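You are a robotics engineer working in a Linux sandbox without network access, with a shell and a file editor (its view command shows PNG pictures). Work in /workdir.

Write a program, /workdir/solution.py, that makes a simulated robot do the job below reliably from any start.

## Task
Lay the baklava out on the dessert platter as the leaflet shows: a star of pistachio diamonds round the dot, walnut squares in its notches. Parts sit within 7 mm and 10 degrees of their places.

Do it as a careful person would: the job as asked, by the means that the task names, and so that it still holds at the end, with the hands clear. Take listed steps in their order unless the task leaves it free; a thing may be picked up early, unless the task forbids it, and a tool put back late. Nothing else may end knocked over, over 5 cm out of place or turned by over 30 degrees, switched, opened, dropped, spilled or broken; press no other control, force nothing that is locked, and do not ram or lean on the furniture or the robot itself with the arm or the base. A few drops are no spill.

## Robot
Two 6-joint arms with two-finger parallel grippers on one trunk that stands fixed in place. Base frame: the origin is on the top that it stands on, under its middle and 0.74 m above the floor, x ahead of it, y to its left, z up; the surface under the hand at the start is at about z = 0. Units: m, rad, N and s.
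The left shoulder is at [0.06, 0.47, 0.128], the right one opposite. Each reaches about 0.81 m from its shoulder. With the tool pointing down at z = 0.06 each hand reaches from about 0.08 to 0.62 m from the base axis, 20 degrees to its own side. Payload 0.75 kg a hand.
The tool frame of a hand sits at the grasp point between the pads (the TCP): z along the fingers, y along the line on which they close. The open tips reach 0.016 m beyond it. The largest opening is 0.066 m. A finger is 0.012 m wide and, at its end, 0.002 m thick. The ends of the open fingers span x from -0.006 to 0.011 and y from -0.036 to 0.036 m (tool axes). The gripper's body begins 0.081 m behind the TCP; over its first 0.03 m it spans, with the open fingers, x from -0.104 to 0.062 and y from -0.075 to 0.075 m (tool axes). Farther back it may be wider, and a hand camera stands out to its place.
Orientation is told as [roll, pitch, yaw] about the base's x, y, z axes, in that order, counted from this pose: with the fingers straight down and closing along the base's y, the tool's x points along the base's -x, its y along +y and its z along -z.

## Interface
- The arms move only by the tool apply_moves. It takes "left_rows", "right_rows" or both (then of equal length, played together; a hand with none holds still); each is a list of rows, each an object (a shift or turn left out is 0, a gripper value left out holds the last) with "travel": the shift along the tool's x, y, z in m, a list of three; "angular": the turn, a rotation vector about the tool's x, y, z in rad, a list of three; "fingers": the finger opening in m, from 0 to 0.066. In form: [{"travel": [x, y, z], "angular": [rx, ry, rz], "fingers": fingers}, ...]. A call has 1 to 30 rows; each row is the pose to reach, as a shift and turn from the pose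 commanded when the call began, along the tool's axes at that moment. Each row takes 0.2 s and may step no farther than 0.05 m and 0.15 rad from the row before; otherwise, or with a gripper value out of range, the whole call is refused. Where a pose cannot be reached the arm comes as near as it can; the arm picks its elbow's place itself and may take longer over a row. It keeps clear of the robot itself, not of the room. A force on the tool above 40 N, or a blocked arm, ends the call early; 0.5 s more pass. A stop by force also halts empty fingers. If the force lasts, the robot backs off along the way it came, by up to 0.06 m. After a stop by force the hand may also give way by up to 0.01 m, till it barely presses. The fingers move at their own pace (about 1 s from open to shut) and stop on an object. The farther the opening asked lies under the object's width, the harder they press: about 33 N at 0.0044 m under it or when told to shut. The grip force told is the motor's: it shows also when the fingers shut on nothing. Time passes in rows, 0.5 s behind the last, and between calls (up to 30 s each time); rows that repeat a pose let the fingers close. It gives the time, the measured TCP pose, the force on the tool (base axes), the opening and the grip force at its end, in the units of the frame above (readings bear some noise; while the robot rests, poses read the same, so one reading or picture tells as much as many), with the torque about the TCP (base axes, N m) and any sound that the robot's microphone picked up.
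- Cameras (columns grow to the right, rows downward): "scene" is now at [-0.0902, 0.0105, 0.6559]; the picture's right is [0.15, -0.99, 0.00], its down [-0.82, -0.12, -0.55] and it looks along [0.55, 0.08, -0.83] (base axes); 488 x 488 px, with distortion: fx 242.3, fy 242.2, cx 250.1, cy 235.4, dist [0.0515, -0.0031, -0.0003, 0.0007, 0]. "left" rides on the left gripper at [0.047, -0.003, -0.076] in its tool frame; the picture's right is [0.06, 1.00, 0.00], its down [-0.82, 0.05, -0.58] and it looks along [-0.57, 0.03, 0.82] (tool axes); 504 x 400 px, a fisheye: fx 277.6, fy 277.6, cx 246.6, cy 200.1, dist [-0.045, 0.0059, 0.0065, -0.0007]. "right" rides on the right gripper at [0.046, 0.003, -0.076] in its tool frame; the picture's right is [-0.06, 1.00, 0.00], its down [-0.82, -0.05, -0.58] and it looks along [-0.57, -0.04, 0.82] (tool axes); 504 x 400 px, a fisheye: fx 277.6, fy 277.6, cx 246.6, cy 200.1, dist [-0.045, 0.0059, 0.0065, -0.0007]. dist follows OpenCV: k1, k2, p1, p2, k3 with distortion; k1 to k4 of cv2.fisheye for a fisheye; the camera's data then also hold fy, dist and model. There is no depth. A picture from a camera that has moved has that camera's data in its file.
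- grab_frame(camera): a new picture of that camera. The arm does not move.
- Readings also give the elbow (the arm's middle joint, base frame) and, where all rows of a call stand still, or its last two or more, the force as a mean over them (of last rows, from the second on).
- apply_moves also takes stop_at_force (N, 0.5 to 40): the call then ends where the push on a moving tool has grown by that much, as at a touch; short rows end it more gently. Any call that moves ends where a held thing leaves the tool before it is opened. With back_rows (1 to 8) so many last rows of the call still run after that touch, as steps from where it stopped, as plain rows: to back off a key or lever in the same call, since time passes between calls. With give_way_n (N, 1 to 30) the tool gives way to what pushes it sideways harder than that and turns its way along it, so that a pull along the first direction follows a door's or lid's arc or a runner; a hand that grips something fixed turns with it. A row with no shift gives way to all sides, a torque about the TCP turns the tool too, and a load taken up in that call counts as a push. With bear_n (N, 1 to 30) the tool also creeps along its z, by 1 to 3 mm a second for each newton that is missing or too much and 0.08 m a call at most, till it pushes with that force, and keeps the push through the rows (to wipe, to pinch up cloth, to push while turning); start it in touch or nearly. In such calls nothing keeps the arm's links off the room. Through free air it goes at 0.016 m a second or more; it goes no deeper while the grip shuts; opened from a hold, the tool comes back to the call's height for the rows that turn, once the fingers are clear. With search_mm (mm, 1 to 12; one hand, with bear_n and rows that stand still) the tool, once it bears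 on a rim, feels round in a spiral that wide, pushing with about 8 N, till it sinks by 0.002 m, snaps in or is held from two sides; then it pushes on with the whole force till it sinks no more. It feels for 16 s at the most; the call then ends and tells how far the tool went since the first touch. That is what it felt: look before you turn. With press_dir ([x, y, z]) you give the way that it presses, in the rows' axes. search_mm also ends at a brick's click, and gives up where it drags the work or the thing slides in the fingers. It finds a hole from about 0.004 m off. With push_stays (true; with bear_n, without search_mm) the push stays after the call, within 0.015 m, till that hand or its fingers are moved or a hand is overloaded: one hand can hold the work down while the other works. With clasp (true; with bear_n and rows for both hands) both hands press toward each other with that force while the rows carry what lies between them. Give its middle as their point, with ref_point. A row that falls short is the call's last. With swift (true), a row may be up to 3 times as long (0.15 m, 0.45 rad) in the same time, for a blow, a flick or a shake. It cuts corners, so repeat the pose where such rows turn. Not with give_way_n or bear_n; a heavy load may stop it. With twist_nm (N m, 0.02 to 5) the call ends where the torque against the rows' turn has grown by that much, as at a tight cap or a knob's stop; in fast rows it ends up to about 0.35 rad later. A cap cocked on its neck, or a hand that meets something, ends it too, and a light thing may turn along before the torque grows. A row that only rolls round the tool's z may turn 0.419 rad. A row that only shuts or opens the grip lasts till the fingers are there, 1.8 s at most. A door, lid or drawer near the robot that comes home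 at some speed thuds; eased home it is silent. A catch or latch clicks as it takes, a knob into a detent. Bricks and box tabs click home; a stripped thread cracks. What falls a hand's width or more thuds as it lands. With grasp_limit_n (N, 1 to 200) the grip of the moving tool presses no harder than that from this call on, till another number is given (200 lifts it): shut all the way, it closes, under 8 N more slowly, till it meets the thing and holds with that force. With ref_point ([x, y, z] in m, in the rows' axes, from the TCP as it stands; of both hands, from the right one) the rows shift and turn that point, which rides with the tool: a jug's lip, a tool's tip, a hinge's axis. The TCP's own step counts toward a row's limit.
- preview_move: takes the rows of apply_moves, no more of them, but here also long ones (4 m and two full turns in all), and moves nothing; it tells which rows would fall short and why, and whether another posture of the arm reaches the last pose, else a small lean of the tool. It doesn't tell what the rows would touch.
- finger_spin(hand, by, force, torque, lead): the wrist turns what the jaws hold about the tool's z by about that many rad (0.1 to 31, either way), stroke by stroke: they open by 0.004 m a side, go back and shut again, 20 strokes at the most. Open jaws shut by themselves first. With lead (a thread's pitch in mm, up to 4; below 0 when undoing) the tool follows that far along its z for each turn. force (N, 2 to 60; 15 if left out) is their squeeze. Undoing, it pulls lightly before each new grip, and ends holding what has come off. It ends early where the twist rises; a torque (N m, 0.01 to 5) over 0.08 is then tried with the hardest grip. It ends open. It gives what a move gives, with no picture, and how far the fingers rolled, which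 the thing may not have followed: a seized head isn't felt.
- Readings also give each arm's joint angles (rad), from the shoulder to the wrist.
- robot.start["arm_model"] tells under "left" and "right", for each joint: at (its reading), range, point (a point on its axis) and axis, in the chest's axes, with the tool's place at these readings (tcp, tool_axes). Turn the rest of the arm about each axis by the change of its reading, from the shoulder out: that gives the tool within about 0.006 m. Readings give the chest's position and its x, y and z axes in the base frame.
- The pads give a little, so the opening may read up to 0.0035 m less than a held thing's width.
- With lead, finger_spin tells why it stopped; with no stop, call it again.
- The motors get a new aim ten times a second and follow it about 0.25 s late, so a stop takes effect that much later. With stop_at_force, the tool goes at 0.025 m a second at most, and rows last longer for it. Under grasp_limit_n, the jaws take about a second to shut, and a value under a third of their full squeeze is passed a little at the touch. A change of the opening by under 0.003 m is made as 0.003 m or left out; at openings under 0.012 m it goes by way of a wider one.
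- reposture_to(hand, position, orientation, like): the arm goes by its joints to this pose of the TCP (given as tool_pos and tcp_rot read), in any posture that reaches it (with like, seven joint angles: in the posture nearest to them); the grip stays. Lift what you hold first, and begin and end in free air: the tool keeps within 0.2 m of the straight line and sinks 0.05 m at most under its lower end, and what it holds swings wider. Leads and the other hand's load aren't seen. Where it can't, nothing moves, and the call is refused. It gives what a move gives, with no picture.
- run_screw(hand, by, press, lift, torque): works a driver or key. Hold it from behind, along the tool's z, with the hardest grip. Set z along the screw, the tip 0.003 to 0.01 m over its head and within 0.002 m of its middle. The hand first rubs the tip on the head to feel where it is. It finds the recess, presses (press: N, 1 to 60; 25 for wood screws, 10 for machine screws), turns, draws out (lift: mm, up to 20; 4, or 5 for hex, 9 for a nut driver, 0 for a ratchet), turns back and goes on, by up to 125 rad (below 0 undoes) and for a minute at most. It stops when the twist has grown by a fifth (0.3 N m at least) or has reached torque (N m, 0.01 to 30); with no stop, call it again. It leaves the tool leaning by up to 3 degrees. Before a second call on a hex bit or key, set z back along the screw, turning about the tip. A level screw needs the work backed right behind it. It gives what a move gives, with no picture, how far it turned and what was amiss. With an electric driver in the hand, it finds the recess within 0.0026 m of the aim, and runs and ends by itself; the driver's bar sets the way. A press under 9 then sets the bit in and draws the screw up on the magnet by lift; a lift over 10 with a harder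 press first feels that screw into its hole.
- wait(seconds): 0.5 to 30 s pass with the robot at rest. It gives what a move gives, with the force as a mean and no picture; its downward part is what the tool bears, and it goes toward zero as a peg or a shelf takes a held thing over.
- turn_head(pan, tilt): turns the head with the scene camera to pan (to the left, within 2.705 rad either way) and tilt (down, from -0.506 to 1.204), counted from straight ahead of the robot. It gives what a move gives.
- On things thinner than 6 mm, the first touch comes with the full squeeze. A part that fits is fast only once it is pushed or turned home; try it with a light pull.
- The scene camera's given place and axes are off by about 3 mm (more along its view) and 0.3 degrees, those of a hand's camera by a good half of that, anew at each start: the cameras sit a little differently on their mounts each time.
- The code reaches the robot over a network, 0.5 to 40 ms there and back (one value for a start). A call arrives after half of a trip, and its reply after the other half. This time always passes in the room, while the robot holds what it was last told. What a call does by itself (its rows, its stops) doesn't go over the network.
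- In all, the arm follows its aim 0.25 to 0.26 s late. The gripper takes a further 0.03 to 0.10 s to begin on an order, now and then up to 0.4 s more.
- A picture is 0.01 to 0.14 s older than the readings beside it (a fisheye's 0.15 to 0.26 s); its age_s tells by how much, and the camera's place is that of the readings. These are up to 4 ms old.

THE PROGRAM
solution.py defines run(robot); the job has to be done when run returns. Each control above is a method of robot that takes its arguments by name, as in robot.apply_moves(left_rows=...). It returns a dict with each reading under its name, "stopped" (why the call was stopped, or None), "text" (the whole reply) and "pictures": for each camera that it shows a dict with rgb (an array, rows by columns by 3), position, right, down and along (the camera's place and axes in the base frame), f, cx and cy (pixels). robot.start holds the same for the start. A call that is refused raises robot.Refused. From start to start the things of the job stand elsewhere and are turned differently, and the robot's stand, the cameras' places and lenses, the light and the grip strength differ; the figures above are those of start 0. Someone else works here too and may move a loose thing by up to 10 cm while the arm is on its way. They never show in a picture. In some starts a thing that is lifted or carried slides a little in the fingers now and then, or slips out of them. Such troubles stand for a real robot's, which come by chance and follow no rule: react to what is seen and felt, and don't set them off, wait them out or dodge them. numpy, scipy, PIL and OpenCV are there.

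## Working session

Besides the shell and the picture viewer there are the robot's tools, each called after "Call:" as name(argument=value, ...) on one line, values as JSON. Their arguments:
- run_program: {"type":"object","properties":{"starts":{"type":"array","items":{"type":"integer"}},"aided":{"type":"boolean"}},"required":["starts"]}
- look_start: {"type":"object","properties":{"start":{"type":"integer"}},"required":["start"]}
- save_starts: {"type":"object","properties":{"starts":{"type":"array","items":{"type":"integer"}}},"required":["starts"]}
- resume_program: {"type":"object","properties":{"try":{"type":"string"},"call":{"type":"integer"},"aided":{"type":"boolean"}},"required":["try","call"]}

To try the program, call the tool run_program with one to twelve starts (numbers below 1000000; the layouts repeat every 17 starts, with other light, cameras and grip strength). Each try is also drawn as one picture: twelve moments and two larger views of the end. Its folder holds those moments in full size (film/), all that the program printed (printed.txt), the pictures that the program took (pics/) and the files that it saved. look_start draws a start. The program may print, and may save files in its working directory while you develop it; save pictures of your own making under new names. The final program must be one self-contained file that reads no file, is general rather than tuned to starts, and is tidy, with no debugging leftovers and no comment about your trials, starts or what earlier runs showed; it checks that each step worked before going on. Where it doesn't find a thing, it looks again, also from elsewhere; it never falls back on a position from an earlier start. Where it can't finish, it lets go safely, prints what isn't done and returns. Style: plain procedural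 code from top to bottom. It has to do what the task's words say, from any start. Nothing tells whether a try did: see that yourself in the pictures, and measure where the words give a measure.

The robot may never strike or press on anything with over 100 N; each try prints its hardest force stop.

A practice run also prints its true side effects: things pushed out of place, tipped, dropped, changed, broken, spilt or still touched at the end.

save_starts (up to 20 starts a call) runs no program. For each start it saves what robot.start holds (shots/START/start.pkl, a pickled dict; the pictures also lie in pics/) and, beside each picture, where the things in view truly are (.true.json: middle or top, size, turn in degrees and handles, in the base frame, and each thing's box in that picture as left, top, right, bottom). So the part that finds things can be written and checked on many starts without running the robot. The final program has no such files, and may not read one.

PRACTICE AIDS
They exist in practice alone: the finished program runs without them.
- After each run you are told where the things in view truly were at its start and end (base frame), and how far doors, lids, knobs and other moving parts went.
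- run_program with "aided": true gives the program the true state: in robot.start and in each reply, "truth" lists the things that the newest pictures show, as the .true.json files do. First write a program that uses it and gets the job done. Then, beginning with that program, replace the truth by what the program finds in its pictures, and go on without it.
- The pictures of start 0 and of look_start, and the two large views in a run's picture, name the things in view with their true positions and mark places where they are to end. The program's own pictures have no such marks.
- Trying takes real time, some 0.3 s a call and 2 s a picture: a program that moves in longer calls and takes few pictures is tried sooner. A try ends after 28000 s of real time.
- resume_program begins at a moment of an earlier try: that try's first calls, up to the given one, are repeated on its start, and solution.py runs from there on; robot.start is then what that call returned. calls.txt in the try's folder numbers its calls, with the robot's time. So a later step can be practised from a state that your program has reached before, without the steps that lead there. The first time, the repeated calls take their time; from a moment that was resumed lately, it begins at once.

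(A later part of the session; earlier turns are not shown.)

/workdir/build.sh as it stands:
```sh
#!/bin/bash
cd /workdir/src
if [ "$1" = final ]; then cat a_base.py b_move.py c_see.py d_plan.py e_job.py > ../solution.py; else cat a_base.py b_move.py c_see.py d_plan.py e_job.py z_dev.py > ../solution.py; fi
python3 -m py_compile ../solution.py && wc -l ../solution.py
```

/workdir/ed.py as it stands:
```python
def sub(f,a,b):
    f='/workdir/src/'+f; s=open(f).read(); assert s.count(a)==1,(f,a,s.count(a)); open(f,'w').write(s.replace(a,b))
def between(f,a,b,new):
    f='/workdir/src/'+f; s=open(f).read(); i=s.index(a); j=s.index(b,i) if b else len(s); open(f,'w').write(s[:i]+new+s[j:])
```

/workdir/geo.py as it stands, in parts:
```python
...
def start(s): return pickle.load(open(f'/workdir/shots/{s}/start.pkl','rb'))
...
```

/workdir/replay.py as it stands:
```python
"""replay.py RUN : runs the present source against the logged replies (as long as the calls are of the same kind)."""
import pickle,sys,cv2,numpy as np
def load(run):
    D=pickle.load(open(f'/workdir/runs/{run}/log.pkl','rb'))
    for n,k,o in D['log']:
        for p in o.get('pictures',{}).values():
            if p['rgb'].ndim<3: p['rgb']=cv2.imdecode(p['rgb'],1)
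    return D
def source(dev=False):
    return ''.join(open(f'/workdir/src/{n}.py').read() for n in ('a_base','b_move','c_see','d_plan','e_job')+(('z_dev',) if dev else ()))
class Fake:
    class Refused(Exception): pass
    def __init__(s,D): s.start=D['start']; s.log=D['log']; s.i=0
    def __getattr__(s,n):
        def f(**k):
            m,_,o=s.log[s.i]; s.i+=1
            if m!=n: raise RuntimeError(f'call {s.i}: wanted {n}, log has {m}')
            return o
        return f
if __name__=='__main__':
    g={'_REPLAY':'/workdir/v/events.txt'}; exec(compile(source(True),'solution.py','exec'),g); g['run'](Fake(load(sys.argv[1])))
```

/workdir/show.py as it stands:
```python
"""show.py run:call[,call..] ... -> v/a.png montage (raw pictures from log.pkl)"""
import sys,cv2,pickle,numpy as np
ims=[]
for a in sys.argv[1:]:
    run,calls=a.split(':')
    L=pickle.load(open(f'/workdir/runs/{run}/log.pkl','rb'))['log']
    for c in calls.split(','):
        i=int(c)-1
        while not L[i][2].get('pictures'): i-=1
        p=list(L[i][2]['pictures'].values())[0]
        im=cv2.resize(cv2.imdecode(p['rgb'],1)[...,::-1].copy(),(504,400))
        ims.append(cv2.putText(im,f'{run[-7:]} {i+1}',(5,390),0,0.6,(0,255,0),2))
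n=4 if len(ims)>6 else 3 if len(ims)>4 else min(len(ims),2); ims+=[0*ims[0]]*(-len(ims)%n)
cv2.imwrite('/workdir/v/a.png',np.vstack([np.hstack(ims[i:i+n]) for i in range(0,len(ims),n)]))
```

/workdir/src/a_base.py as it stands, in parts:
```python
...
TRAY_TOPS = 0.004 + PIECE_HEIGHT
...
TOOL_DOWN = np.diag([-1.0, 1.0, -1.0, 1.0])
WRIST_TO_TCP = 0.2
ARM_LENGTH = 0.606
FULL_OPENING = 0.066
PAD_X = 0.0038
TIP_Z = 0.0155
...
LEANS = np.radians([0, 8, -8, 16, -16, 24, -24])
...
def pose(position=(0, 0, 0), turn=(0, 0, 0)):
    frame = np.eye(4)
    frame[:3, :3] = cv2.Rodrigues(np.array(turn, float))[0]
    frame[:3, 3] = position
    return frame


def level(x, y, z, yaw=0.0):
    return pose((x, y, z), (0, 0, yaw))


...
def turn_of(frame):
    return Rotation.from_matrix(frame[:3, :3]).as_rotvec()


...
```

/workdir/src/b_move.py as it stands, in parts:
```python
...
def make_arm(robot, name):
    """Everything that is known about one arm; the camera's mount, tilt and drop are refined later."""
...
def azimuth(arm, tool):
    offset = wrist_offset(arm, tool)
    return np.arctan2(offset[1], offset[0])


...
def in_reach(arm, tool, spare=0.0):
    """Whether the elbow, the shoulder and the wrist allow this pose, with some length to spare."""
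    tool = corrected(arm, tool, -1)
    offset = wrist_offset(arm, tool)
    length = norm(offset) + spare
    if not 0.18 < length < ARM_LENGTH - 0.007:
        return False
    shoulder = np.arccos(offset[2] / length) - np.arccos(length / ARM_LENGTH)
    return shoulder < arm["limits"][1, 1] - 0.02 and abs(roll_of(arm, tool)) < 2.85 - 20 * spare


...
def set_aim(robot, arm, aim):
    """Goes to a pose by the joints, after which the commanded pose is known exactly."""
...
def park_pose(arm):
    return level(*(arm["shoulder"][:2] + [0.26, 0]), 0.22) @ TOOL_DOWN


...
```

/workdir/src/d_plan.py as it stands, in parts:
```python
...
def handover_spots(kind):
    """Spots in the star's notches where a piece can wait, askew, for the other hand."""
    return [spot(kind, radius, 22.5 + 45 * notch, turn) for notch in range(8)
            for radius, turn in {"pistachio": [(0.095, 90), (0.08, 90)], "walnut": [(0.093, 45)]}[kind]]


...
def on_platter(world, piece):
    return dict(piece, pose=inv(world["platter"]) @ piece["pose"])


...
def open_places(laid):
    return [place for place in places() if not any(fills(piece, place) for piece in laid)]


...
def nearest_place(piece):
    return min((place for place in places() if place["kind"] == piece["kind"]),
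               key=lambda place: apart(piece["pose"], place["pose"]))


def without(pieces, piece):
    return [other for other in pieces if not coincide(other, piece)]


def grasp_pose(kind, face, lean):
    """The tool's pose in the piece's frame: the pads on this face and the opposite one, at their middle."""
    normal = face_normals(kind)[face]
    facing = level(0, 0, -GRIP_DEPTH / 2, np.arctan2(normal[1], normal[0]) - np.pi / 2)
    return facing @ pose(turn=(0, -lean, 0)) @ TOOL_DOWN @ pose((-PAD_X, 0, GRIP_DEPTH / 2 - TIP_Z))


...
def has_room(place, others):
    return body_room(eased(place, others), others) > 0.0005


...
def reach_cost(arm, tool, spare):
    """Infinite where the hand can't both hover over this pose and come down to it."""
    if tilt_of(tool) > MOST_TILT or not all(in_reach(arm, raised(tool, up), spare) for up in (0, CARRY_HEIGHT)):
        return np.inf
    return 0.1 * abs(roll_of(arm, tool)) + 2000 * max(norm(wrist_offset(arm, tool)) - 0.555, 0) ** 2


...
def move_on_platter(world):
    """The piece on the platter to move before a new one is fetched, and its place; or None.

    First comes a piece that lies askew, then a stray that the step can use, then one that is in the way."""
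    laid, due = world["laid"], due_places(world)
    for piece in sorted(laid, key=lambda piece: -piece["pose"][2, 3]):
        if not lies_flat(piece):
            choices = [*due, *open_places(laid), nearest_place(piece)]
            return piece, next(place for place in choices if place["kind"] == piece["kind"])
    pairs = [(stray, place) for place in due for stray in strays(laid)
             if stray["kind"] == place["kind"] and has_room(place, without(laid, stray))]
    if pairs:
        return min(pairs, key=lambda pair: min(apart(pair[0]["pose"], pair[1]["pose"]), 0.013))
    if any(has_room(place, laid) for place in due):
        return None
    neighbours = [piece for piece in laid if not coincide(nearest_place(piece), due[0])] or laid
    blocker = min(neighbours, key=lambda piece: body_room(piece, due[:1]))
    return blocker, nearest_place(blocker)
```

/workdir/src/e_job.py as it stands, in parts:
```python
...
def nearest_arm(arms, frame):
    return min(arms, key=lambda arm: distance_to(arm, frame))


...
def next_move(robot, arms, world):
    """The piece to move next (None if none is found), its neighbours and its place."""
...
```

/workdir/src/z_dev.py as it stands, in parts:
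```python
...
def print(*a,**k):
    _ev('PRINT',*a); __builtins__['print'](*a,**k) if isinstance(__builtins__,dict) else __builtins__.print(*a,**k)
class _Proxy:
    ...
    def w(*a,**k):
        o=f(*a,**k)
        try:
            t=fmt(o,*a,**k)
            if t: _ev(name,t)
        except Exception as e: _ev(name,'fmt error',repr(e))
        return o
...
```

```bash
cd /workdir && awk '$1>=211 && $1<=246' runs/019_start1/events.txt | cut -c1-190 | grep -v measure_platter | head -50; python3 - <<'E'
import pickle,numpy as np
L=pickle.load(open('/workdir/runs/019_start1/log.pkl','rb'))['log']
for i in range(217,246):
    n,k,o=L[i]
    if n!='grab_frame': print(i+1,n,len(k.get('right_rows',[])),o['right_joint angles'],o['right_tool_pos'],o['right_ft_force'],o['time_s'])
print(L[219][2]['text'][:600])
E
```

```text
211 travel right True goal [344.5, -403.6, 228.3] err [-0.5, 1.1, 0.7] rot [0.0, 0.0, 0.2] w 0.066 t 630.1
212 find_supply walnut [380.9, -392.8, 25.6] around 1
212 plan_move right lean 0 place [-72.6, 30.1, 25.6] direct
213 travel right True goal [384.8, -392.8, 77.5] err [-1.4, 1.8, -1.8] rot [0.1, 0.1, 0.1] w 0.057 t 633.7
214 follow s 1.00 [381.0, -393.2, 27.4] moved [0.0, -0.4, 1.8] rot [-0.0, -0.5, -0.7] n [-0.2, -0.1]
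215 travel right True goal [384.7, -393.2, 37.3] err [1.2, -0.2, -1.4] rot [-0.0, 0.3, -0.1] w 0.057 t 636.3
216 follow s 1.00 [380.6, -393.1, 28.4] moved [-0.4, 0.0, 1.0] rot [0.0, -1.0, 0.2] n [-1.2, -0.1]
217 travel right True goal [384.2, -393.2, 38.4] err [0.4, 0.1, -1.0] rot [0.3, 0.2, -0.3] w 0.057 t 637.6
218 set_fingers 0.0000 -> 0.0416 at [385.0, -393.5, 37.6]
219 travel right True goal [385.0, -393.5, 79.6] err [1.6, 0.5, 1.6] rot [0.1, -0.2, -0.0] w 0.0416 t 642.0
219 pick True
222 recover right
222 travel right False goal [209.0, -2.8, 85.5] err [-59.2, -67.7, 39.3] rot [-0.8, 0.1, -10.9] w 0.0416 t 648.0
223 follow s 0.75 [151.0, -75.1, 115.9] moved [0.5, -0.8, 0.9] rot [2.5, 0.4, -0.8] n [0.6, -1.7]
223 left_to_go 91.0 82.3
226 recover right
226 travel right False goal [206.2, 0.0, 84.4] err [-53.4, -62.7, 72.4] rot [0.4, 0.9, -9.1] w 0.0416 t 651.3
227 follow s 0.69 [154.0, -67.3, 147.5] moved [-0.1, 0.1, -0.4] rot [1.0, 0.2, 0.3] n [1.1, -1.5]
227 left_to_go 81.9 114.6
230 recover right
230 travel right False goal [205.8, -1.1, 84.7] err [-53.1, -62.6, 82.6] rot [0.1, 1.3, -9.0] w 0.0416 t 654.2
231 follow s 0.69 [154.0, -69.1, 158.5] moved [0.1, -0.5, 0.3] rot [1.3, 0.0, -0.3] n [1.3, -1.4]
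231 left_to_go 83.4 124.6
234 recover right
234 travel right False goal [205.6, -0.3, 84.2] err [-51.8, -61.8, 110.9] rot [-0.7, 1.3, -8.2] w 0.0416 t 657.6
235 follow s 0.73 [155.1, -67.3, 186.0] moved [-0.2, 0.5, -0.6] rot [-0.3, -0.5, 0.2] n [0.8, 0.8]
235 left_to_go 81.6 152.0
238 recover right
238 travel right False goal [206.5, -0.8, 84.8] err [-46.3, -44.6, 67.6] rot [-2.1, 0.7, -2.1] w 0.0416 t 661.5
239 follow s 0.80 [162.2, -51.2, 143.9] moved [0.2, -0.6, 0.5] rot [1.4, -0.0, -0.0] n [0.7, 0.6]
239 left_to_go 64.8 110.8
239 hover None
242 recover right
242 travel right False goal [206.2, -0.3, 84.2] err [-45.2, -44.6, 91.9] rot [-2.1, 0.9, -1.8] w 0.0416 t 664.8
243 follow s 0.72 [162.7, -50.3, 167.0] moved [-0.3, 0.6, -0.7] rot [-0.7, -0.3, -0.0] n [0.6, 2.8]
243 left_to_go 63.9 133.4
244 travel right True goal [206.6, -0.8, 84.9] err [-0.3, 1.0, -0.7] rot [-0.2, 0.2, 0.1] w 0.0416 t 668.5
245 follow s 0.66 [208.8, -5.6, 75.4] moved [0.5, -0.8, 0.5] rot [1.2, 0.6, 0.1] n [0.8, -1.1]
245 left_to_go 0.4 41.9
245 hover shift [-2.0, 0.8] body 5.1 finger 1 depth 6.3
246 travel right True goal [206.4, -0.0, 75.9] err [0.9, 0.5, 0.7] rot [0.2, 0.3, 0.1] w 0.0416 t 670.2
218 apply_moves 3 [0.213, 0.084, 0.0, 2.147, 0.04, 0.85, 0.201] [0.3849, -0.3933, 0.0388] [-1.6, -0.9, -0.4] 640.2
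219 apply_moves 6 [0.213, 0.003, 0.0, 2.077, 0.037, 0.997, 0.208] [0.3865, -0.3929, 0.0824] [-0.9, 1.2, -2.7] 642.0
220 apply_moves 24 [1.337, 0.225, 0.0, 1.766, 0.03, 1.107, -0.436] [0.1494, -0.0721, 0.085] [-1.9, -4.2, -0.7] 646.1
221 apply_moves 3 [1.337, 0.194, 0.0, 1.667, 0.028, 1.255, -0.436] [0.1494, -0.0706, 0.1258] [0.5, -0.3, -1.9] 647.2
222 reposture_to 0 [1.337, 0.194, 0.0, 1.665, 0.028, 1.255, -0.436] [0.1497, -0.0705, 0.126] [0.6, 1.0, -0.2] 648.0
224 apply_moves 13 [1.337, 0.225, 0.0, 1.649, 0.024, 1.246, -0.468] [0.1519, -0.0649, 0.1178] [-0.6, -5.0, -0.8] 649.5
225 apply_moves 3 [1.337, 0.211, 0.0, 1.532, 0.023, 1.393, -0.469] [0.1525, -0.0629, 0.1577] [0.7, -0.5, -2.2] 650.6
226 reposture_to 0 [1.337, 0.211, 0.0, 1.532, 0.023, 1.393, -0.469] [0.1528, -0.0627, 0.158] [0.6, -2.1, -2.3] 651.3
228 apply_moves 13 [1.337, 0.216, 0.0, 1.532, 0.023, 1.391, -0.469] [0.1528, -0.0622, 0.1554] [0.1, -1.0, 0.8] 652.6
229 apply_moves 3 [1.337, 0.216, 0.0, 1.492, 0.021, 1.45, -0.469] [0.1525, -0.064, 0.1674] [-0.3, -1.7, -2.9] 653.5
230 reposture_to 0 [1.337, 0.216, 0.0, 1.491, 0.021, 1.45, -0.469] [0.1527, -0.0636, 0.1678] [0.6, 0.7, -0.2] 654.2
232 apply_moves 14 [1.339, 0.237, 0.0, 1.499, 0.014, 1.424, -0.483] [0.1539, -0.06, 0.1561] [0.4, 0.3, 1.6] 655.8
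233 apply_moves 3 [1.339, 0.237, 0.0, 1.37, 0.014, 1.583, -0.485] [0.1539, -0.0621, 0.1956] [-0.4, -0.7, -2.5] 656.9
234 reposture_to 0 [1.339, 0.237, 0.0, 1.368, 0.014, 1.585, -0.485] [0.1539, -0.0621, 0.196] [0.5, 1.3, -0.4] 657.6
236 apply_moves 15 [1.339, 0.339, 0.0, 1.48, 0.002, 1.356, -0.583] [0.1607, -0.0416, 0.1182] [0.9, -0.7, 1.9] 659.7
237 apply_moves 3 [1.339, 0.326, 0.0, 1.382, 0.002, 1.503, -0.588] [0.1601, -0.0456, 0.1532] [0.3, -0.3, -2.3] 660.8
238 reposture_to 0 [1.339, 0.326, 0.0, 1.381, 0.002, 1.503, -0.59] [0.1602, -0.0453, 0.1537] [-0.5, -3.2, -0.8] 661.5
240 apply_moves 13 [1.339, 0.34, 0.0, 1.408, -0.002, 1.459, -0.597] [0.1611, -0.0432, 0.139] [-0.2, 0.8, 2.0] 663.0
241 apply_moves 3 [1.339, 0.339, 0.0, 1.286, -0.002, 1.609, -0.597] [0.1607, -0.0447, 0.1763] [0.0, -1.7, -3.5] 664.1
242 reposture_to 0 [1.339, 0.339, 0.0, 1.285, -0.002, 1.611, -0.597] [0.161, -0.0448, 0.1769] [0.4, -1.1, -1.2] 664.8
244 apply_moves 14 [1.271, 0.555, 0.0, 1.241, -0.005, 1.389, -0.696] [0.2063, 0.0003, 0.0848] [-2.1, -6.2, -0.6] 668.5
246 apply_moves 4 [1.276, 0.572, 0.0, 1.239, -0.021, 1.384, -0.681] [0.2072, 0.0004, 0.077] [0.0, -0.4, 0.5] 670.2
time_s: 646.1
left_tool_pos: [0.3211, 0.4712, 0.2233]
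left_tcp_rot: [0.012, 0.003, 0.0]
left_ft_force: [-0.6, 0.9, -0.9]
left_ft_torque: [0.0, -0.01, 0.02]
left_width: 0.066
left_finger_force: 0.1
left_joint angles: [0.005, -0.321, 0.0, 1.92, -0.012, 1.546, 0.003]
left_elbow: [0.0222, 0.47, 0.432]
right_tool_pos: [0.1494, -0.0721, 0.085]
right_tcp_rot: [0.005, -0.052, 1.761]
right_ft_force: [-1.9, -4.2, -0.7]
right_ft_torque: [-0.06, 0.06, -0.09]
right_width: 0.0416
right_finger_force: 2.4
right_joint angles: [1.337, 0.225, 0.0, 1.766, 0.03, 1.107, -0.436]
right_elbow: [0.0891, -0.348, 0.4071]
```

```bash
cd /workdir && python3 - <<'E'
import pickle,numpy as np,glob,json
from replay import source
exec(source())
D=pickle.load(open('/workdir/runs/019_start1/log.pkl','rb')); L=D['log']
print(L[219][2]['text'][600:1500]); print(L[219][2].keys())
print(L[223][2]['text'][600:1500])
P=[]
for f in sorted(glob.glob('shots/*/pics/*scene.true.json'))[:40]:
    T=json.load(open(f)); T=T if isinstance(T,list) else T.get('things',T)
    P+= [(f.split('/')[1],t['centre'][:2]) for t in T if t['name']=='dessert platter']
print(P[:20])
# nearest approaches to base axis in all earlier runs
R=[]
for f in glob.glob('runs/01[2349]*/log.pkl'):
    for i,(n,k,o) in enumerate(pickle.load(open(f,'rb'))['log']):
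        for h in('left','right'):
            if h+'_rows' in k: R.append((round(np.hypot(*o[h+'_tool_pos'][:2]),3),f[5:16],i+1,h,o[h+'_tool_pos'],o[h+'_tcp_rot'][2],o[h+'_joint angles'][0]))
R.sort(key=lambda r:-abs(r[-1]))
for r in R[:60:6]: print(r)
R.sort()
for r in [r for r in R if '019' not in r[1]][:24:4]: print(r)
E
```

```text
right hand out of reach, approached as far as the arm can: row 18 (row 18: the arm would meet the robot's body; short by 0.02 m and 0.087 rad)
right joints allow a turn about the tool's z of: [3.491, -2.443]
chest position: [0.0001, -0.0001, 0.1282]
chest axes: [[1.0, 0.0, 0.0], [0.0, 1.0, 0.0], [0.0, 0.0, 1.0]]
head pan, tilt: [0.012, 1.086]
dict_keys(['stopped', 'text', 'time_s', 'left_tool_pos', 'left_tcp_rot', 'left_ft_force', 'left_ft_torque', 'left_width', 'left_finger_force', 'left_joint angles', 'left_elbow', 'right_tool_pos', 'right_tcp_rot', 'right_ft_force', 'right_ft_torque', 'right_width', 'right_finger_force', 'right_joint angles', 'right_elbow', 'right hand out of reach, approached as far as the arm can', "right joints allow a turn about the tool's z of", 'chest position', 'chest axes', 'head pan, tilt', 'truth', 'pictures'])
right hand out of reach, approached as far as the arm can: row 3 (row 3: the arm would meet the robot's body; short by 0.009 m and 0.035 rad)
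right joints allow a turn about the tool's z of: [3.491, -2.443]
chest position: [0.0001, -0.0001, 0.1282]
chest axes: [[1.0, 0.0, 0.0], [0.0, 1.0, 0.0], [0.0, 0.0, 1.0]]
head pan, tilt: [0.012, 1.086]
[('0', [0.293, 0.056]), ('1', [0.292, -0.044]), ('10', [0.377, -0.062]), ('11', [0.411, -0.097]), ('12', [0.36, -0.047]), ('13', [0.382, 0.05]), ('14', [0.396, 0.052]), ('15', [0.366, 0.007]), ('16', [0.341, -0.053]), ('2', [0.397, -0.046]), ('3', [0.346, 0.103]), ('4', [0.335, -0.1]), ('5', [0.391, 0.106]), ('6', [0.363, 0.056]), ('7', [0.402, 0.059]), ('8', [0.349, -0.106]), ('9', [0.295, -0.01])]
(np.float64(0.165), '019_start1/', 232, 'right', [0.1539, -0.06, 0.1561], 1.819, 1.339)
(np.float64(0.166), '019_start1/', 220, 'right', [0.1494, -0.0721, 0.085], 1.761, 1.337)
(np.float64(0.2), '019_start1/', 49, 'left', [0.1807, -0.0857, 0.0855], 1.129, 1.332)
(np.float64(0.205), '019_start1/', 251, 'right', [0.2054, -0.001, 0.0526], 1.944, 1.279)
(np.float64(0.206), '019_start1/', 244, 'right', [0.2063, 0.0003, 0.0848], 1.969, 1.271)
(np.float64(0.207), '014_start1/', 317, 'right', [0.2066, -0.0022, 0.0637], 1.943, 1.269)
(np.float64(0.231), '014_start0/', 414, 'right', [0.217, 0.0793, 0.061], 1.993, 1.26)
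(np.float64(0.207), '014_start0/', 277, 'left', [0.2065, 0.0088, 0.0859], -1.134, 1.258)
(np.float64(0.232), '014_start0/', 423, 'right', [0.2171, 0.0814, 0.0961], 1.99, 1.253)
(np.float64(0.25), '019_start1/', 113, 'right', [0.2471, 0.0411, 0.0535], 2.735, 1.243)
(np.float64(0.205), '014_start0/', 214, 'right', [0.2028, 0.0305, 0.085], 1.968, 1.279)
(np.float64(0.205), '014_start0/', 223, 'right', [0.2045, 0.0162, 0.041], 1.99, 1.271)
(np.float64(0.206), '014_start0/', 228, 'left', [0.2061, 0.0099, 0.0843], -1.134, 1.255)
(np.float64(0.206), '014_start1/', 319, 'right', [0.206, 0.0003, 0.0529], 1.942, 1.276)
(np.float64(0.207), '014_start1/', 316, 'right', [0.2073, -0.0012, 0.0766], 1.942, 1.269)
(np.float64(0.207), '014_start1/', 324, 'right', [0.2072, 0.0029, 0.0951], 1.93, 1.285)
```

```bash
cd /workdir && cat probe.sh; cat > p6.py <<'E'

def run(robot):
    import re, pickle
    arms = [make_arm(robot, name) for name in ("left", "right")]
    for arm in arms:
        set_aim(robot, arm, park_pose(arm))
    out = []
    shown = 0
    for arm, side in zip(arms, (1, -1)):
        for z in (0.04, 0.085, 0.2):
            for lean in ((0, 0.42, -0.42) if z < 0.05 else (0,)):
                for y in (0.24, 0.16, 0.08, 0.0, -0.08):
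                    for roll in (-2.4, -1.6, -0.8, 0, 0.8, 1.6, 2.4):
                        if side == -1 and (lean or z > 0.05): continue
                        rows, goals = [], []
                        for x in np.linspace(0.29, 0.0, 30):
                            p = np.array([x, side * y, z]); w = p[:2] - arm["shoulder"][:2]
                            goal = level(*p, np.arctan2(w[1], w[0]) + roll) @ pose(turn=(0, -lean, 0)) @ TOOL_DOWN
                            step = inv(arm["aim"]) @ goal
                            rows.append({"travel": step[:3, 3].tolist(), "angular": turn_of(step).tolist()}); goals.append(goal)
                        try:
                            text = robot.preview_move(**{arm["name"] + "_rows": rows})["text"]
                        except robot.Refused as e:
                            text = "REFUSED " + str(e)
                        out.append((arm["name"], z, lean, y, roll, goals, text))
    pickle.dump(out, open("keepout.pkl", "wb"))
    print(len(out), out[17][-1][:500])
E
./probe.sh p6.py; python3 - <<'E'
import pickle,glob,numpy as np
for f in sorted(glob.glob('/workdir/runs/01[1234]*/log.pkl')):
    D=pickle.load(open(f,'rb')); P=[]
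    for i,(n,k,o) in enumerate(D['log']):
        for t in o.get('truth',[]):
            if 'platter' in t['name'] and (not P or np.hypot(*(np.array(t['centre'][:2])-P[-1][1]))>0.008): P.append((i,t['centre'][:2],t['yaw']))
    print(f[14:25],P)
E
```

```text
#!/bin/bash
cd /workdir/src; cat a_base.py b_move.py c_see.py d_plan.py e_job.py ../$1 z_dev.py > ../solution.py; python3 -m py_compile ../solution.py
011_start0/ [(0, [0.293, 0.056], 4.0)]
011_start1/ [(0, [0.292, -0.044], 89.0)]
011_start16 [(0, [0.341, -0.053], -88.0)]
012_start0/ [(0, [0.293, 0.056], 4.0)]
012_start16 [(0, [0.341, -0.053], -88.0)]
013_start0/ [(0, [0.293, 0.056], 4.0)]
013_start1/ [(0, [0.292, -0.044], 89.0)]
014_start0/ [(0, [0.293, 0.056], 4.0)]
014_start1/ [(0, [0.292, -0.044], 89.0)]
014_start16 [(0, [0.341, -0.053], -88.0)]
014_start3/ [(0, [0.346, 0.103], -93.0)]
014_start5/ [(0, [0.391, 0.106], -90.0)]
014_start8/ [(0, [0.349, -0.106], -91.0)]
```

Call:
run_program(starts=[1], aided=true)

```text
start 1: the program ran to its end; ended at 5 s after 212 calls; force stops 0; side effects: none; picture: runs/020_start1/film.png
truly, at the start (base frame, m): dessert platter middle [0.292, -0.044, 0.008], turned 89.0 degrees; pistachio baklava middle [0.212, 0.322, 0.018], turned -93.0 degrees; pistachio baklava middle [0.202, 0.217, 0.018], turned -95.0 degrees; pistachio baklava middle [0.283, 0.319, 0.018], turned -98.0 degrees; pistachio baklava middle [0.278, 0.209, 0.018], turned -96.0 degrees; pistachio baklava middle [0.36, 0.314, 0.018], turned -90.0 degrees; pistachio baklava middle [0.351, 0.205, 0.018], turned -94.0 degrees; pistachio baklava middle [0.43, 0.309, 0.018], turned -93.0 degrees; pistachio baklava middle [0.427, 0.203, 0.018], turned -98.0 degrees; walnut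 baklava middle [0.239, -0.304, 0.018], turned -96.0 degrees; walnut baklava middle [0.235, -0.387, 0.018], turned -98.0 degrees; walnut baklava middle [0.31, -0.308, 0.018], turned -93.0 degrees; walnut baklava middle [0.306, -0.389, 0.018], turned -95.0 degrees; walnut baklava middle [0.385, -0.312, 0.018], turned -97.0 degrees; walnut baklava middle [0.381, -0.394, 0.018], turned -90.0 degrees; walnut baklava middle [0.459, -0.314, 0.018], turned -90.0 degrees
truly, at the end (base frame, m): dessert platter middle [0.292, -0.044, 0.008], turned 89.0 degrees; pistachio baklava middle [0.212, 0.322, 0.018], turned -93.0 degrees; pistachio baklava middle [0.202, 0.217, 0.018], turned -95.0 degrees; pistachio baklava middle [0.283, 0.319, 0.018], turned -98.0 degrees; pistachio baklava middle [0.278, 0.209, 0.018], turned -96.0 degrees; pistachio baklava middle [0.36, 0.314, 0.018], turned -90.0 degrees; pistachio baklava middle [0.351, 0.205, 0.018], turned -94.0 degrees; pistachio baklava middle [0.43, 0.309, 0.018], turned -93.0 degrees; pistachio baklava middle [0.427, 0.203, 0.018], turned -98.0 degrees; walnut baklava middle [0.239, -0.304, 0.018], turned -96.0 degrees; walnut baklava middle [0.235, -0.387, 0.018], turned -98.0 degrees; walnut baklava middle [0.31, -0.308, 0.018], turned -93.0 degrees; walnut baklava middle [0.306, -0.389, 0.018], turned -95.0 degrees; walnut baklava middle [0.385, -0.312, 0.018], turned -97.0 degrees; walnut baklava middle [0.381, -0.394, 0.018], turned -90.0 degrees; walnut baklava middle [0.459, -0.314, 0.018], turned -90.0 degrees
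210 left hand would fall short: row 16, 17, 18, 19, 20, 21, 22, 23, 24, 25, 26, 27, 28, 29, 30 (row 16: the arm would meet the robot's body; short by 0.011 m and 0.035 rad; no clear posture reaches the last pose from here)
calls 212 pics 0 sim 3.0 cpu 1 stops []
```

```bash
cd /workdir && ./build.sh && python3 - <<'E'
import pickle,re,numpy as np
O=pickle.load(open('runs/020_start1/keepout.pkl','rb'))
tab={}
for name,z,lean,y,roll,goals,text in O:
    m=re.search(r'\(row (\d+): ([^;]*);',text)
    c='   . '
    if m:
        x=goals[int(m[1])-1][0,3]
        c=f"{x*100:4.0f}"+(' ' if 'body' in m[2] else '*')
    tab.setdefault((name,z,lean,y),[]).append(c)
for k,v in tab.items(): print(f'{k[0]:5} z{k[1]:5} lean{k[2]:5} y{k[3]:5}',''.join(v))
print({re.search(r'\(row (\d+): ([^;]*);',o[-1])[2] for o in O if '(row' in o[-1]})
E
```

```text
1488 ../solution.py
left  z 0.04 lean    0 y 0.24   29*  11   11   11   11   11   11 
left  z 0.04 lean    0 y 0.16   29*  12   12   12   12   12   13 
left  z 0.04 lean    0 y 0.08   29*  14   14   14   14   14   14 
left  z 0.04 lean    0 y  0.0   29*  16   16   16   16   16   16 
left  z 0.04 lean    0 y-0.08   29*  18   18   18   18   18   18 
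left  z 0.04 lean 0.42 y 0.24   29*   6    3   11   18   18   15 
left  z 0.04 lean 0.42 y 0.16   29*   6    5   12   19   21   17 
left  z 0.04 lean 0.42 y 0.08   29*   7    7   14   21   23   19 
left  z 0.04 lean 0.42 y  0.0   29*   8    9   16   23   24   21 
left  z 0.04 lean 0.42 y-0.08   29*  29*  11   18   25   29*  29*
left  z 0.04 lean-0.42 y 0.24   29*  19   15   11    6    3    3 
left  z 0.04 lean-0.42 y 0.16   29*  21   18   12    7    4    6 
left  z 0.04 lean-0.42 y 0.08   29*  23   20   14    9    6    8 
left  z 0.04 lean-0.42 y  0.0   29*  25   22   29*  11    8   10 
left  z 0.04 lean-0.42 y-0.08   29*  26   29*  29*  29*  10   12 
left  z0.085 lean    0 y 0.24   29*  11   11   11   11   11   11 
left  z0.085 lean    0 y 0.16   29*  12   12   12   12   12   13 
left  z0.085 lean    0 y 0.08   29*  14   14   14   14   14   14 
left  z0.085 lean    0 y  0.0   29*  16   16   16   16   16   16 
left  z0.085 lean    0 y-0.08   29*  29*  29*  29*  29*  29*  29*
left  z  0.2 lean    0 y 0.24   29*  11   11   11   11   11   11 
left  z  0.2 lean    0 y 0.16   29*  12   12   12   12   12   13 
left  z  0.2 lean    0 y 0.08   29*  14   14   14   14   14   14 
left  z  0.2 lean    0 y  0.0   29*  16   16   16   16   16   16 
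left  z  0.2 lean    0 y-0.08   29*  29*  29*  29*  29*  29*  29*
right z 0.04 lean    0 y 0.24   11   11   11   11   11   11   29*
right z 0.04 lean    0 y 0.16   13   12   12   12   12   12   29*
right z 0.04 lean    0 y 0.08   14   14   14   14   14   14   29*
right z 0.04 lean    0 y  0.0   16   16   16   16   16   16   29*
right z 0.04 lean    0 y-0.08   18   18   18   18   18   18   29*
{'the arm is stretched', "the arm would meet the robot's body", 'joint 2 at its end (1 is at the shoulder)', 'joint 6 at its end (1 is at the shoulder)'}
```

```bash
cd /workdir && python3 - <<'E'
from ed import *
sub('b_move.py','''    """Whether the elbow, the shoulder and the wrist allow this pose, with some length to spare."""''','''    """Whether the trunk, the elbow, the shoulder and the wrist allow this pose, with some length to spare."""''')
sub('b_move.py','''    if not 0.18 < length < ARM_LENGTH - 0.007:
''','''    if not 0.18 < length < ARM_LENGTH - 0.007 or abs(azimuth(arm, tool)) > MOST_AZIMUTH - 2.5 * spare:
''')
sub('a_base.py','''ARM_LENGTH = 0.606
''','''ARM_LENGTH = 0.606
MOST_AZIMUTH = 1.325
''')
E
./build.sh; cat t6.py | head -40; timeout 550 python3 t6.py 2>&1 | tail -20 | cut -c1-200
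```

```text
1489 ../solution.py
from views import *
import json,time
exec(source())
np.set_printoptions(precision=2,suppress=True,linewidth=220)
# dry plan over all layouts
for s in range(int(sys.argv[1]),17,2):
    rb=Fake(dict(start=pickle.load(open(f'shots/{s}/start.pkl','rb')),log=[])); T=json.load(open(f'shots/{s}/pics/000_scene.true.json'))['things']
    arms=[make_arm(rb,h) for h in ('left','right')]
    w={'platter':level(*T[0]['centre'][:2],FLOOR_Z,wrap(np.radians(T[0]['yaw']),np.pi/4)),'laid':[]}
    S={k:[{'kind':k,'pose':level(*t['centre'][:2],TRAY_TOPS,np.radians(t['yaw']+(45 if k=='walnut' else 0)))} for t in T if k in t['name']] for k in HALF_DIAGONALS}
    S['walnut'].append(S['walnut'][-1]); out=[]; t0=time.time(); worst=0; B=[]; F=[]
    globals()['find_supply']=lambda r,a,w,k:(S[k].pop(0),[])
    while open_places(w) and len(out)<30:
        piece,around,place=next_move(None,arms,w); plan=plan_move(arms,w,piece,around,place,w['laid'])
        if plan is None: out.append('NONE'); break
        arm,grasp,landing=plan; arm['load']=dict(kind=piece['kind'],grasp=grasp); l=choose_landing(arm,w,landing,False); B.append(body_room(l,w['laid'])); F.append(finger_room(l,grasp,w['laid'])); w['laid'].append(l)
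        worst=max(worst,apart(l['pose'],landing['pose']))
        out.append(f"{arm['name'][0]}{np.degrees(np.arcsin(grasp[2,0])):.0f}{'' if landing is place else '>'}"+(f"({F[-1]*1000:.1f})" if F[-1]<0.002 else ''))
    print(s,' '.join(out),'worst',round(worst*1000,1),'body',round(min(B)*1000,1),'finger',round(min(F)*1000,1),round(time.time()-t0,1))
Traceback (most recent call last):
  File "/workdir/t6.py", line 6, in <module>
    for s in range(int(sys.argv[1]),17,2):
                       ~~~~~~~~^^^
IndexError: list index out of range
```

Call:
resume_program(try="018_start1", call=241, aided=true)

```text
start 1: the program ran to its end; ended at 1129 s after 247 calls; force stops 0; side effects: none; picture: runs/021_start1/film.png
truly, at the start (base frame, m): dessert platter middle [0.292, -0.044, 0.008], turned 89.0 degrees; pistachio baklava middle [0.212, 0.322, 0.018], turned -93.0 degrees; pistachio baklava middle [0.202, 0.217, 0.018], turned -95.0 degrees; pistachio baklava middle [0.283, 0.319, 0.018], turned -98.0 degrees; pistachio baklava middle [0.278, 0.209, 0.018], turned -96.0 degrees; pistachio baklava middle [0.36, 0.314, 0.018], turned -90.0 degrees; pistachio baklava middle [0.351, 0.205, 0.018], turned -94.0 degrees; pistachio baklava middle [0.43, 0.309, 0.018], turned -93.0 degrees; pistachio baklava middle [0.427, 0.203, 0.018], turned -98.0 degrees; walnut baklava middle [0.239, -0.304, 0.018], turned -96.0 degrees; walnut baklava middle [0.235, -0.387, 0.018], turned -98.0 degrees; walnut baklava middle [0.31, -0.308, 0.018], turned -93.0 degrees; walnut baklava middle [0.306, -0.389, 0.018], turned -95.0 degrees; walnut baklava middle [0.385, -0.312, 0.018], turned -97.0 degrees; walnut baklava middle [0.381, -0.394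, 0.018], turned -90.0 degrees; walnut baklava middle [0.459, -0.314, 0.018], turned -90.0 degrees
truly, at the end (base frame, m): dessert platter middle [0.292, -0.044, 0.008], turned 89.0 degrees; pistachio baklava middle [0.265, 0.127, 0.015], turned 10.0 degrees; pistachio baklava middle [0.233, -0.011, 0.022], turned 13.0 degrees; pistachio baklava middle [0.326, -0.016, 0.022], turned 44.0 degrees; pistachio baklava middle [0.336, -0.045, 0.022], turned 0.0 degrees; pistachio baklava middle [0.292, 0.0, 0.022], turned -91.0 degrees; pistachio baklava middle [0.292, -0.089, 0.022], turned -91.0 degrees; pistachio baklava middle [0.322, -0.078, 0.022], turned -48.0 degrees; pistachio baklava middle [0.248, -0.044, 0.022], turned 179.0 degrees; walnut baklava middle [0.239, -0.304, 0.018], turned -96.0 degrees; walnut baklava middle [0.235, -0.387, 0.018], turned -98.0 degrees; walnut baklava middle [0.31, -0.308, 0.018], turned -93.0 degrees; walnut baklava middle [0.306, -0.389, 0.018], turned -95.0 degrees; walnut baklava middle [0.385, -0.312, 0.018], turned -97.0 degrees; walnut baklava middle [0.381, -0.394, 0.018], turned -90.0 degrees; walnut baklava middle [0.459, -0.314, 0.018], turned -90.0 degrees
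Not done: the next pistachio piece can't be moved.
Step 2 of the leaflet still lacks 2 pistachio piece(s).
Step 3 of the leaflet still lacks 4 walnut piece(s).
Step 4 of the leaflet still lacks 4 walnut piece(s).
calls 244 pics 101 sim 1128.6 cpu 239 stops []
n=7 unclear 1 yaw -0.5 p151:27.4/81 p182:2.1/0 p272:2.7/0 p313:3.3/2 p359:1.7/1 p40:3.6/2 p90:0.4/0
```

```bash
cd /workdir && python3 sm.py 021_start1 | cut -c1-330; grep find_askew runs/021_start1/events.txt | head -14 | cut -c1-170; python3 show.py 021_start1:10,16,18,40,100,102
```

```text
 blob blob blob EXAMINE@21(at [287.7, -95.9] pistachio s 0.94 [282.7, -83.1, 67.6] tilt 3) | 21 n=6 +p152:29.3/77 +p181:1.9/1 +p258:9.3/81 +p359:1.6/1 +p40:3.8/1 +p91:0.9/0 
 R0 (-0.0,-42.7) pick@28 9.6^41.1 1.3^41.9 H5.3 f24 d5.4 1.3^26.1 1.0^26.0 SLIP_IN_FAIL@37 0.6^40.1 H5.3 f21 d12.0 3.3^28.6 2.7^26.4 SLIP_IN_FAIL@45 noplatter 3.3^42.3 H17.6 f11 d18.7 noplatter SLIP_IN_FAIL@55 PUT_BACK@61 blob blob EXAMINE@78(at [207.7, -8.1] None) EXAMINE@84(at [312.9, -89.9] pistachio s 1.00 [284.8, -83.4, 61.
 R0 (30.2,-30.2) nofollow pick FAIL@87 EXAMINE@91(at [284.8, -83.4] pistachio s 0.91 [284.0, -82.8, 59.3] tilt 4) R0 (30.2,-30.2) pick@101 3.4^40.5 H3.6 f-0 d4.6 0.4^20.2 0.3^8.0 blob | 116 n=7 p151:27.5/81 +p313:3.0/2 
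 R0 (-30.2,-30.2) nofollow pick FAIL@119 EXAMINE@130(at [226.8, -5.0] None) blob blob EXAMINE@147(at [206.5, -7.5] None) | 147 n=7  1
 R0 (-30.2,-30.2) nofollow pick FAIL@150 EXAMINE@161(at [227.0, -4.3] None) blob blob EXAMINE@178(at [209.5, -8.5] None) | 178 n=7  1
 R0 (-30.2,-30.2) nofollow pick FAIL@181 EXAMINE@192(at [227.2, -5.2] None) blob | 198 n=7  
 R0 (-30.2,-30.2) nofollow pick FAIL@201 EXAMINE@212(at [227.2, -5.0] None) blob blob EXAMINE@229(at [209.3, -8.5] None) | 229 n=7  1
 R0 (-30.2,-30.2) nofollow pick FAIL@232 EXAMINE@243(at [226.9, -4.7] None) PRINT@244 PRINT@244 PRINT@244 PRINT@244
19 find_askew [('p', 0.98, [281, -82, 66], 2), ('p', 0.98, [281, -82, 65], 1), ('p', 0.97, [282, -81, 65], 2)]
21 find_askew [('p', 0.94, [283, -83, 68], 3), ('p', 0.94, [283, -83, 67], 2), ('p', 0.92, [283, -82, 65], 2)]
69 find_askew [('p', 0.72, [219, -16, 65], 59), ('p', 0.7, [230, -5, 41], 20)]
71 find_askew []
73 find_askew [('p', 0.73, [235, -2, 24], 14), ('p', 0.72, [220, -8, 67], 37)]
75 find_askew [('w', 0.84, [235, -2, 36], 41)]
78 find_askew [('p', 0.88, [223, -28, 60], 36), ('p', 0.75, [238, -3, 27], 27)]
80 find_askew [('p', 1.0, [285, -85, 64], 4), ('p', 1.0, [284, -85, 64], 2), ('p', 0.98, [284, -84, 62], 4)]
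82 find_askew []
84 find_askew [('p', 1.0, [285, -83, 61], 8), ('p', 1.0, [284, -84, 61], 5), ('p', 0.98, [284, -84, 62], 5)]
89 find_askew [('p', 0.98, [283, -84, 62], 3), ('p', 0.98, [284, -84, 63], 4), ('p', 0.98, [283, -84, 63], 2)]
91 find_askew [('p', 0.91, [284, -83, 59], 4), ('p', 0.89, [284, -84, 63], 4), ('p', 0.89, [284, -85, 63], 3)]
121 find_askew [('p', 0.7, [220, -14, 64], 35)]
123 find_askew [('p', 0.73, [230, -14, 59], 36), ('p', 0.7, [230, -8, 49], 64)]
```

View /workdir/v/a.png

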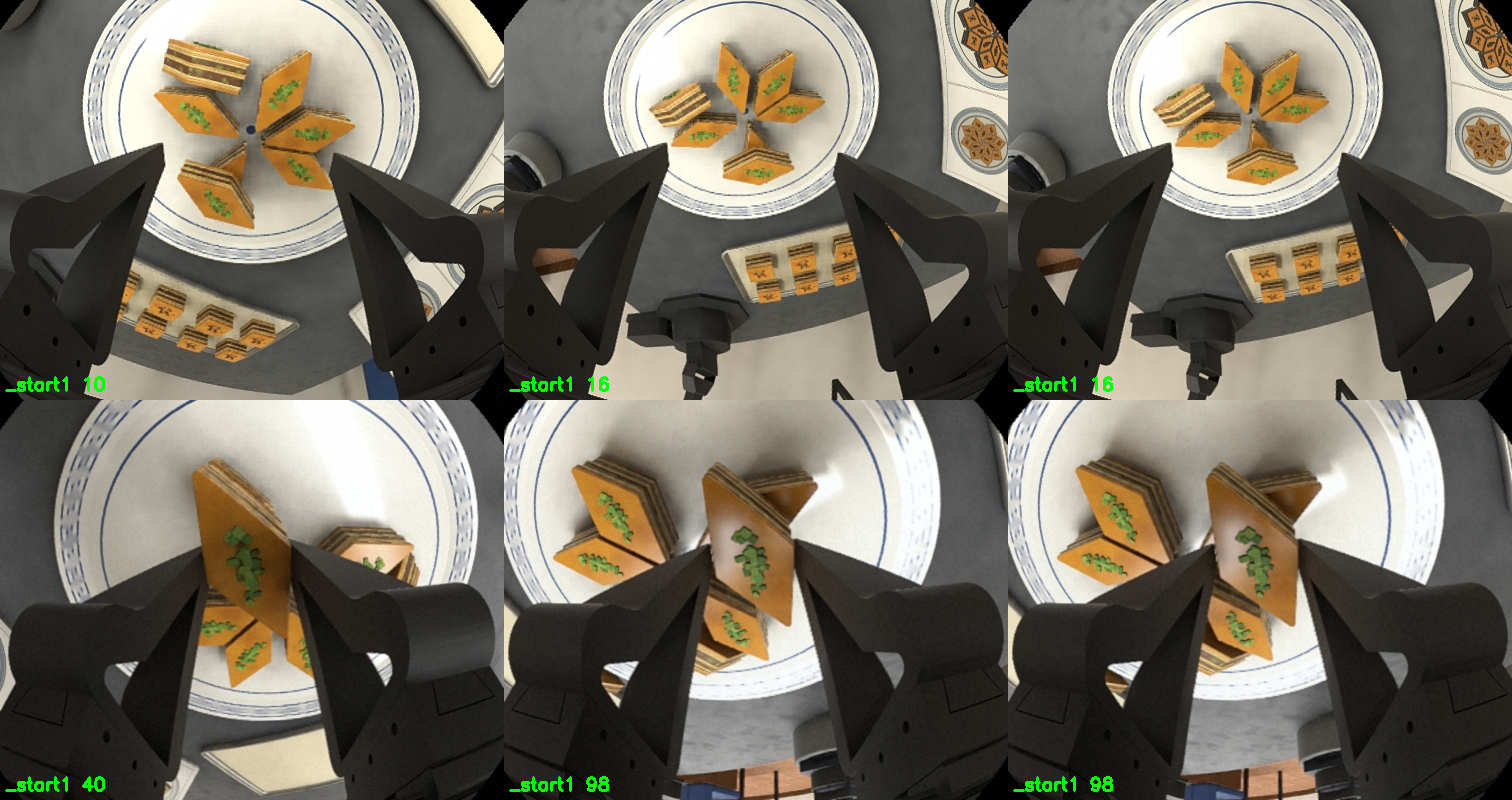

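```bash
cd /workdir && python3 - <<'E'
from ed import *
sub('d_plan.py','''            choices = [*due, *open_places(laid), nearest_place(piece)]
''','''            clear = [place for place in [*due, *handover_spots(piece["kind"])] if has_room(place, laid)]
            choices = [*clear, *open_places(laid), nearest_place(piece)]
''')
s=open('t6.py').read()
s=s.replace("'laid':[]}","'laid':[],'source':level(0,0,0)}").replace("while open_places(w) ","while open_places(w['laid']) ").replace("piece,around,place=next_move(None,arms,w); ","piece,around,place=next_move(None,arms,w); w['laid']=without(w['laid'],on_platter(w,piece)); ")
open('t6.py','w').write(s)
E
./build.sh; (timeout 550 python3 t6.py 0 > v/o1.txt 2>&1 & timeout 550 python3 t6.py 1 > v/o2.txt 2>&1; wait); cat v/o1.txt v/o2.txt | sed 's/([-0-9.]*)//g' | cut -c1-170
```

```text
1490 ../solution.py
0 l0 l0 l0 l0 l0 l0 l0 l0 r0> l0 r0> l0 r0 r0 r0> l0 r8 r-16 r0 worst 2.5 body 4.6 finger 0.1 1.0
2 l0> r0 l0> r-8 l-16 l-8 l0> r0 l0> r0 l-8 l0> r-8 r-16 r-8 r0 r0 r-24 r0 r-8 r0 worst 2.5 body 4.6 finger -0.3 1.7
4 l-16> r0 NONE worst 2.1 body 20.0 finger inf 0.2
6 l0 l0 l0 l0 l0 l0 l0 l0 r0> l0 r0> l0 r-8 r0 r0> l-8 r16 r-24 r0 worst 2.5 body 4.6 finger -0.4 1.1
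8 l0> r0 l0> r0 l0> r0 l-16 l0> r0 l0> r0 l-16 l0> r0 r0 r0 r0 r0 r0 r0 r0 r0 worst 2.5 body 4.6 finger 0.0 1.8
10 l0> r0 l0> r0 l0> r0 l-8 l0> r0 l0> r0 l-8 l0> r0 r-16 r-8 r0 r0 r-16 r0 r0 r0 worst 2.5 body 4.6 finger 0.2 1.7
12 l0> r0 l0> r0 l8 l-8 l0> r0 l0> r0 l0 l16 r-16 r-8 r0 r0 r-16 r0 r0 r0 worst 2.5 body 4.6 finger 0.0 1.4
14 l-8 l-8 l0 l0 l-8 l0 l0 l0 r0> l-8 r0> l0 r-8 r-8 r0> l-16 r-24 r24 r0 worst 2.5 body 4.6 finger -0.4 1.2
16 l0> r0 l0> r0 l8 l0 l0> r0 l0> r0 l0 l-16 r0 r-8 r0 r0 r8 r0 r0 r0 worst 2.5 body 4.6 finger 0.0 1.3
1 l-16 l8 l0 l0 l8 l-16 l0 l0 r0 r0 r0 r0 r-8 r0 r0 r0 worst 2.1 body 4.6 finger -0.0 0.9
3 l0 l0 l0 l0 l0 l0 l0 l0 r0> l0 r0> l0 r-16 r-16 r0> l0 r0> l0 r0> l0 r-8 worst 2.5 body 4.6 finger 0.1 1.3
5 l0 l0 l0 l0 l0 l0 l0 l0 r-8> l0 r-8> l0 r-16 r-24 r-8> l0 r-8> l0 r-8> l-8 r-16 worst 2.5 body 4.6 finger -0.4 1.3
7 l-8 l-8 l0 l0 l0 l-8 l0 l0 r0> l-8 r0> l0 r-16 r-8 r0> l-16 r24 r0> l-16 r0 worst 2.5 body 4.6 finger -0.4 1.3
9 l-8 l0 l0 l0 l0 l-8 l0 l0 r-8 r-8 r0 r0 r0> l0 r0 r0 r0 worst 2.5 body 4.6 finger 0.4 0.7
11 l-16> r0 l-16> r0 l-16> r0 l-24 l-16> r0 l-16> r0 l-24 l-16> r0 r8 r0 r0 r0 r8 r0 r0 r0 worst 2.5 body 4.6 finger -0.5 1.9
13 l-8 l0 l0 l0 l0 l-8 l0 l0 r0> l0 r0> l0 r-8 r0 r0> l-16 r16 r24 r0 worst 2.5 body 4.6 finger -0.4 1.2
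15 l-16 l8 l0 l0 l-8 l-16 l0 l0 r-24 r0> l0 r0 r0 r-8> l0 r0 r8 r0 worst 2.5 body 4.6 finger -0.3 1.0
```

```bash
cd /workdir && python3 - <<'E'
from views import *
import json
exec(source())
np.set_printoptions(precision=3,suppress=True,linewidth=200)
for s in range(17):
    rb=Fake(dict(start=pickle.load(open(f'shots/{s}/start.pkl','rb')),log=[])); T=json.load(open(f'shots/{s}/pics/000_scene.true.json'))['things']
    arms=[make_arm(rb,h) for h in ('left','right')]
    out=[]
    for t in T:
        if 'bakl' not in t['name']: continue
        k=t['name'].split()[0]; P=level(*t['centre'][:2],TRAY_TOPS,np.radians(t['yaw']+(45 if k=='walnut' else 0))); arm=nearest_arm(arms,P)
        tool=P@grasp_pose(k,0,0)
        best=min((4*abs(l)+reach_cost(arm,P@grasp_pose(k,f,l),0.006),round(np.degrees(l))) for f in range(4) for l in LEANS)
        out.append((abs(azimuth(arm,tool)),k[0],t['centre'][:2],arm['name'],best))
    out.sort(reverse=True); print(s,[(round(float(a),2),k,c,n[0],round(float(b[0]),1),b[1]) for a,k,c,n,b in out[:2]])
E
```

```text
0 [(1.18, 'w', [0.179, -0.181], 'r', 0.0, 0), (1.09, 'w', [0.166, -0.263], 'r', 0.0, 0)]
1 [(1.07, 'p', [0.202, 0.217], 'l', 0.0, 0), (0.89, 'p', [0.278, 0.209], 'l', 0.0, 0)]
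2 [(0.93, 'p', [0.227, 0.251], 'l', 0.0, 0), (0.79, 'p', [0.301, 0.234], 'l', 0.1, 0)]
3 [(1.1, 'w', [0.2, -0.191], 'r', 0.1, 0), (0.94, 'w', [0.269, -0.177], 'r', 0.1, 0)]
4 [(1.5, 'p', [0.083, 0.15], 'l', inf, -24), (1.45, 'p', [0.088, 0.255], 'l', 1.2, 16)]
5 [(0.97, 'w', [0.28, -0.147], 'r', 0.0, 0), (0.87, 'w', [0.263, -0.229], 'r', 0.0, 0)]
6 [(1.19, 'w', [0.175, -0.18], 'r', 0.0, 0), (1.16, 'w', [0.151, -0.259], 'r', 0.0, 0)]
7 [(1.04, 'w', [0.218, -0.196], 'r', 0.0, 0), (0.9, 'w', [0.21, -0.279], 'r', 0.0, 0)]
8 [(1.13, 'p', [0.194, 0.197], 'l', 0.0, 0), (0.97, 'p', [0.267, 0.174], 'l', 0.1, 0)]
9 [(1.02, 'w', [0.2, -0.239], 'r', 0.0, 0), (0.91, 'p', [0.218, 0.272], 'l', 0.0, 0)]
10 [(1.14, 'p', [0.192, 0.192], 'l', 0.0, 0), (0.97, 'p', [0.181, 0.297], 'l', 0.0, 0)]
11 [(1.04, 'p', [0.225, 0.198], 'l', 0.0, 0), (0.88, 'p', [0.3, 0.183], 'l', 0.1, 0)]
12 [(1.09, 'p', [0.197, 0.215], 'l', 0.0, 0), (0.89, 'p', [0.274, 0.212], 'l', 0.0, 0)]
13 [(1.13, 'w', [0.172, -0.226], 'r', 0.1, 0), (0.95, 'w', [0.241, -0.211], 'r', 0.1, 0)]
14 [(1.24, 'w', [0.157, -0.182], 'r', 0.0, 0), (1.13, 'w', [0.155, -0.265], 'r', 0.0, 0)]
15 [(1.02, 'w', [0.208, -0.225], 'r', 0.0, 0), (0.87, 'p', [0.249, 0.253], 'l', 0.0, 0)]
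16 [(1.16, 'p', [0.178, 0.204], 'l', 0.0, 0), (0.96, 'p', [0.254, 0.198], 'l', 0.0, 0)]
```

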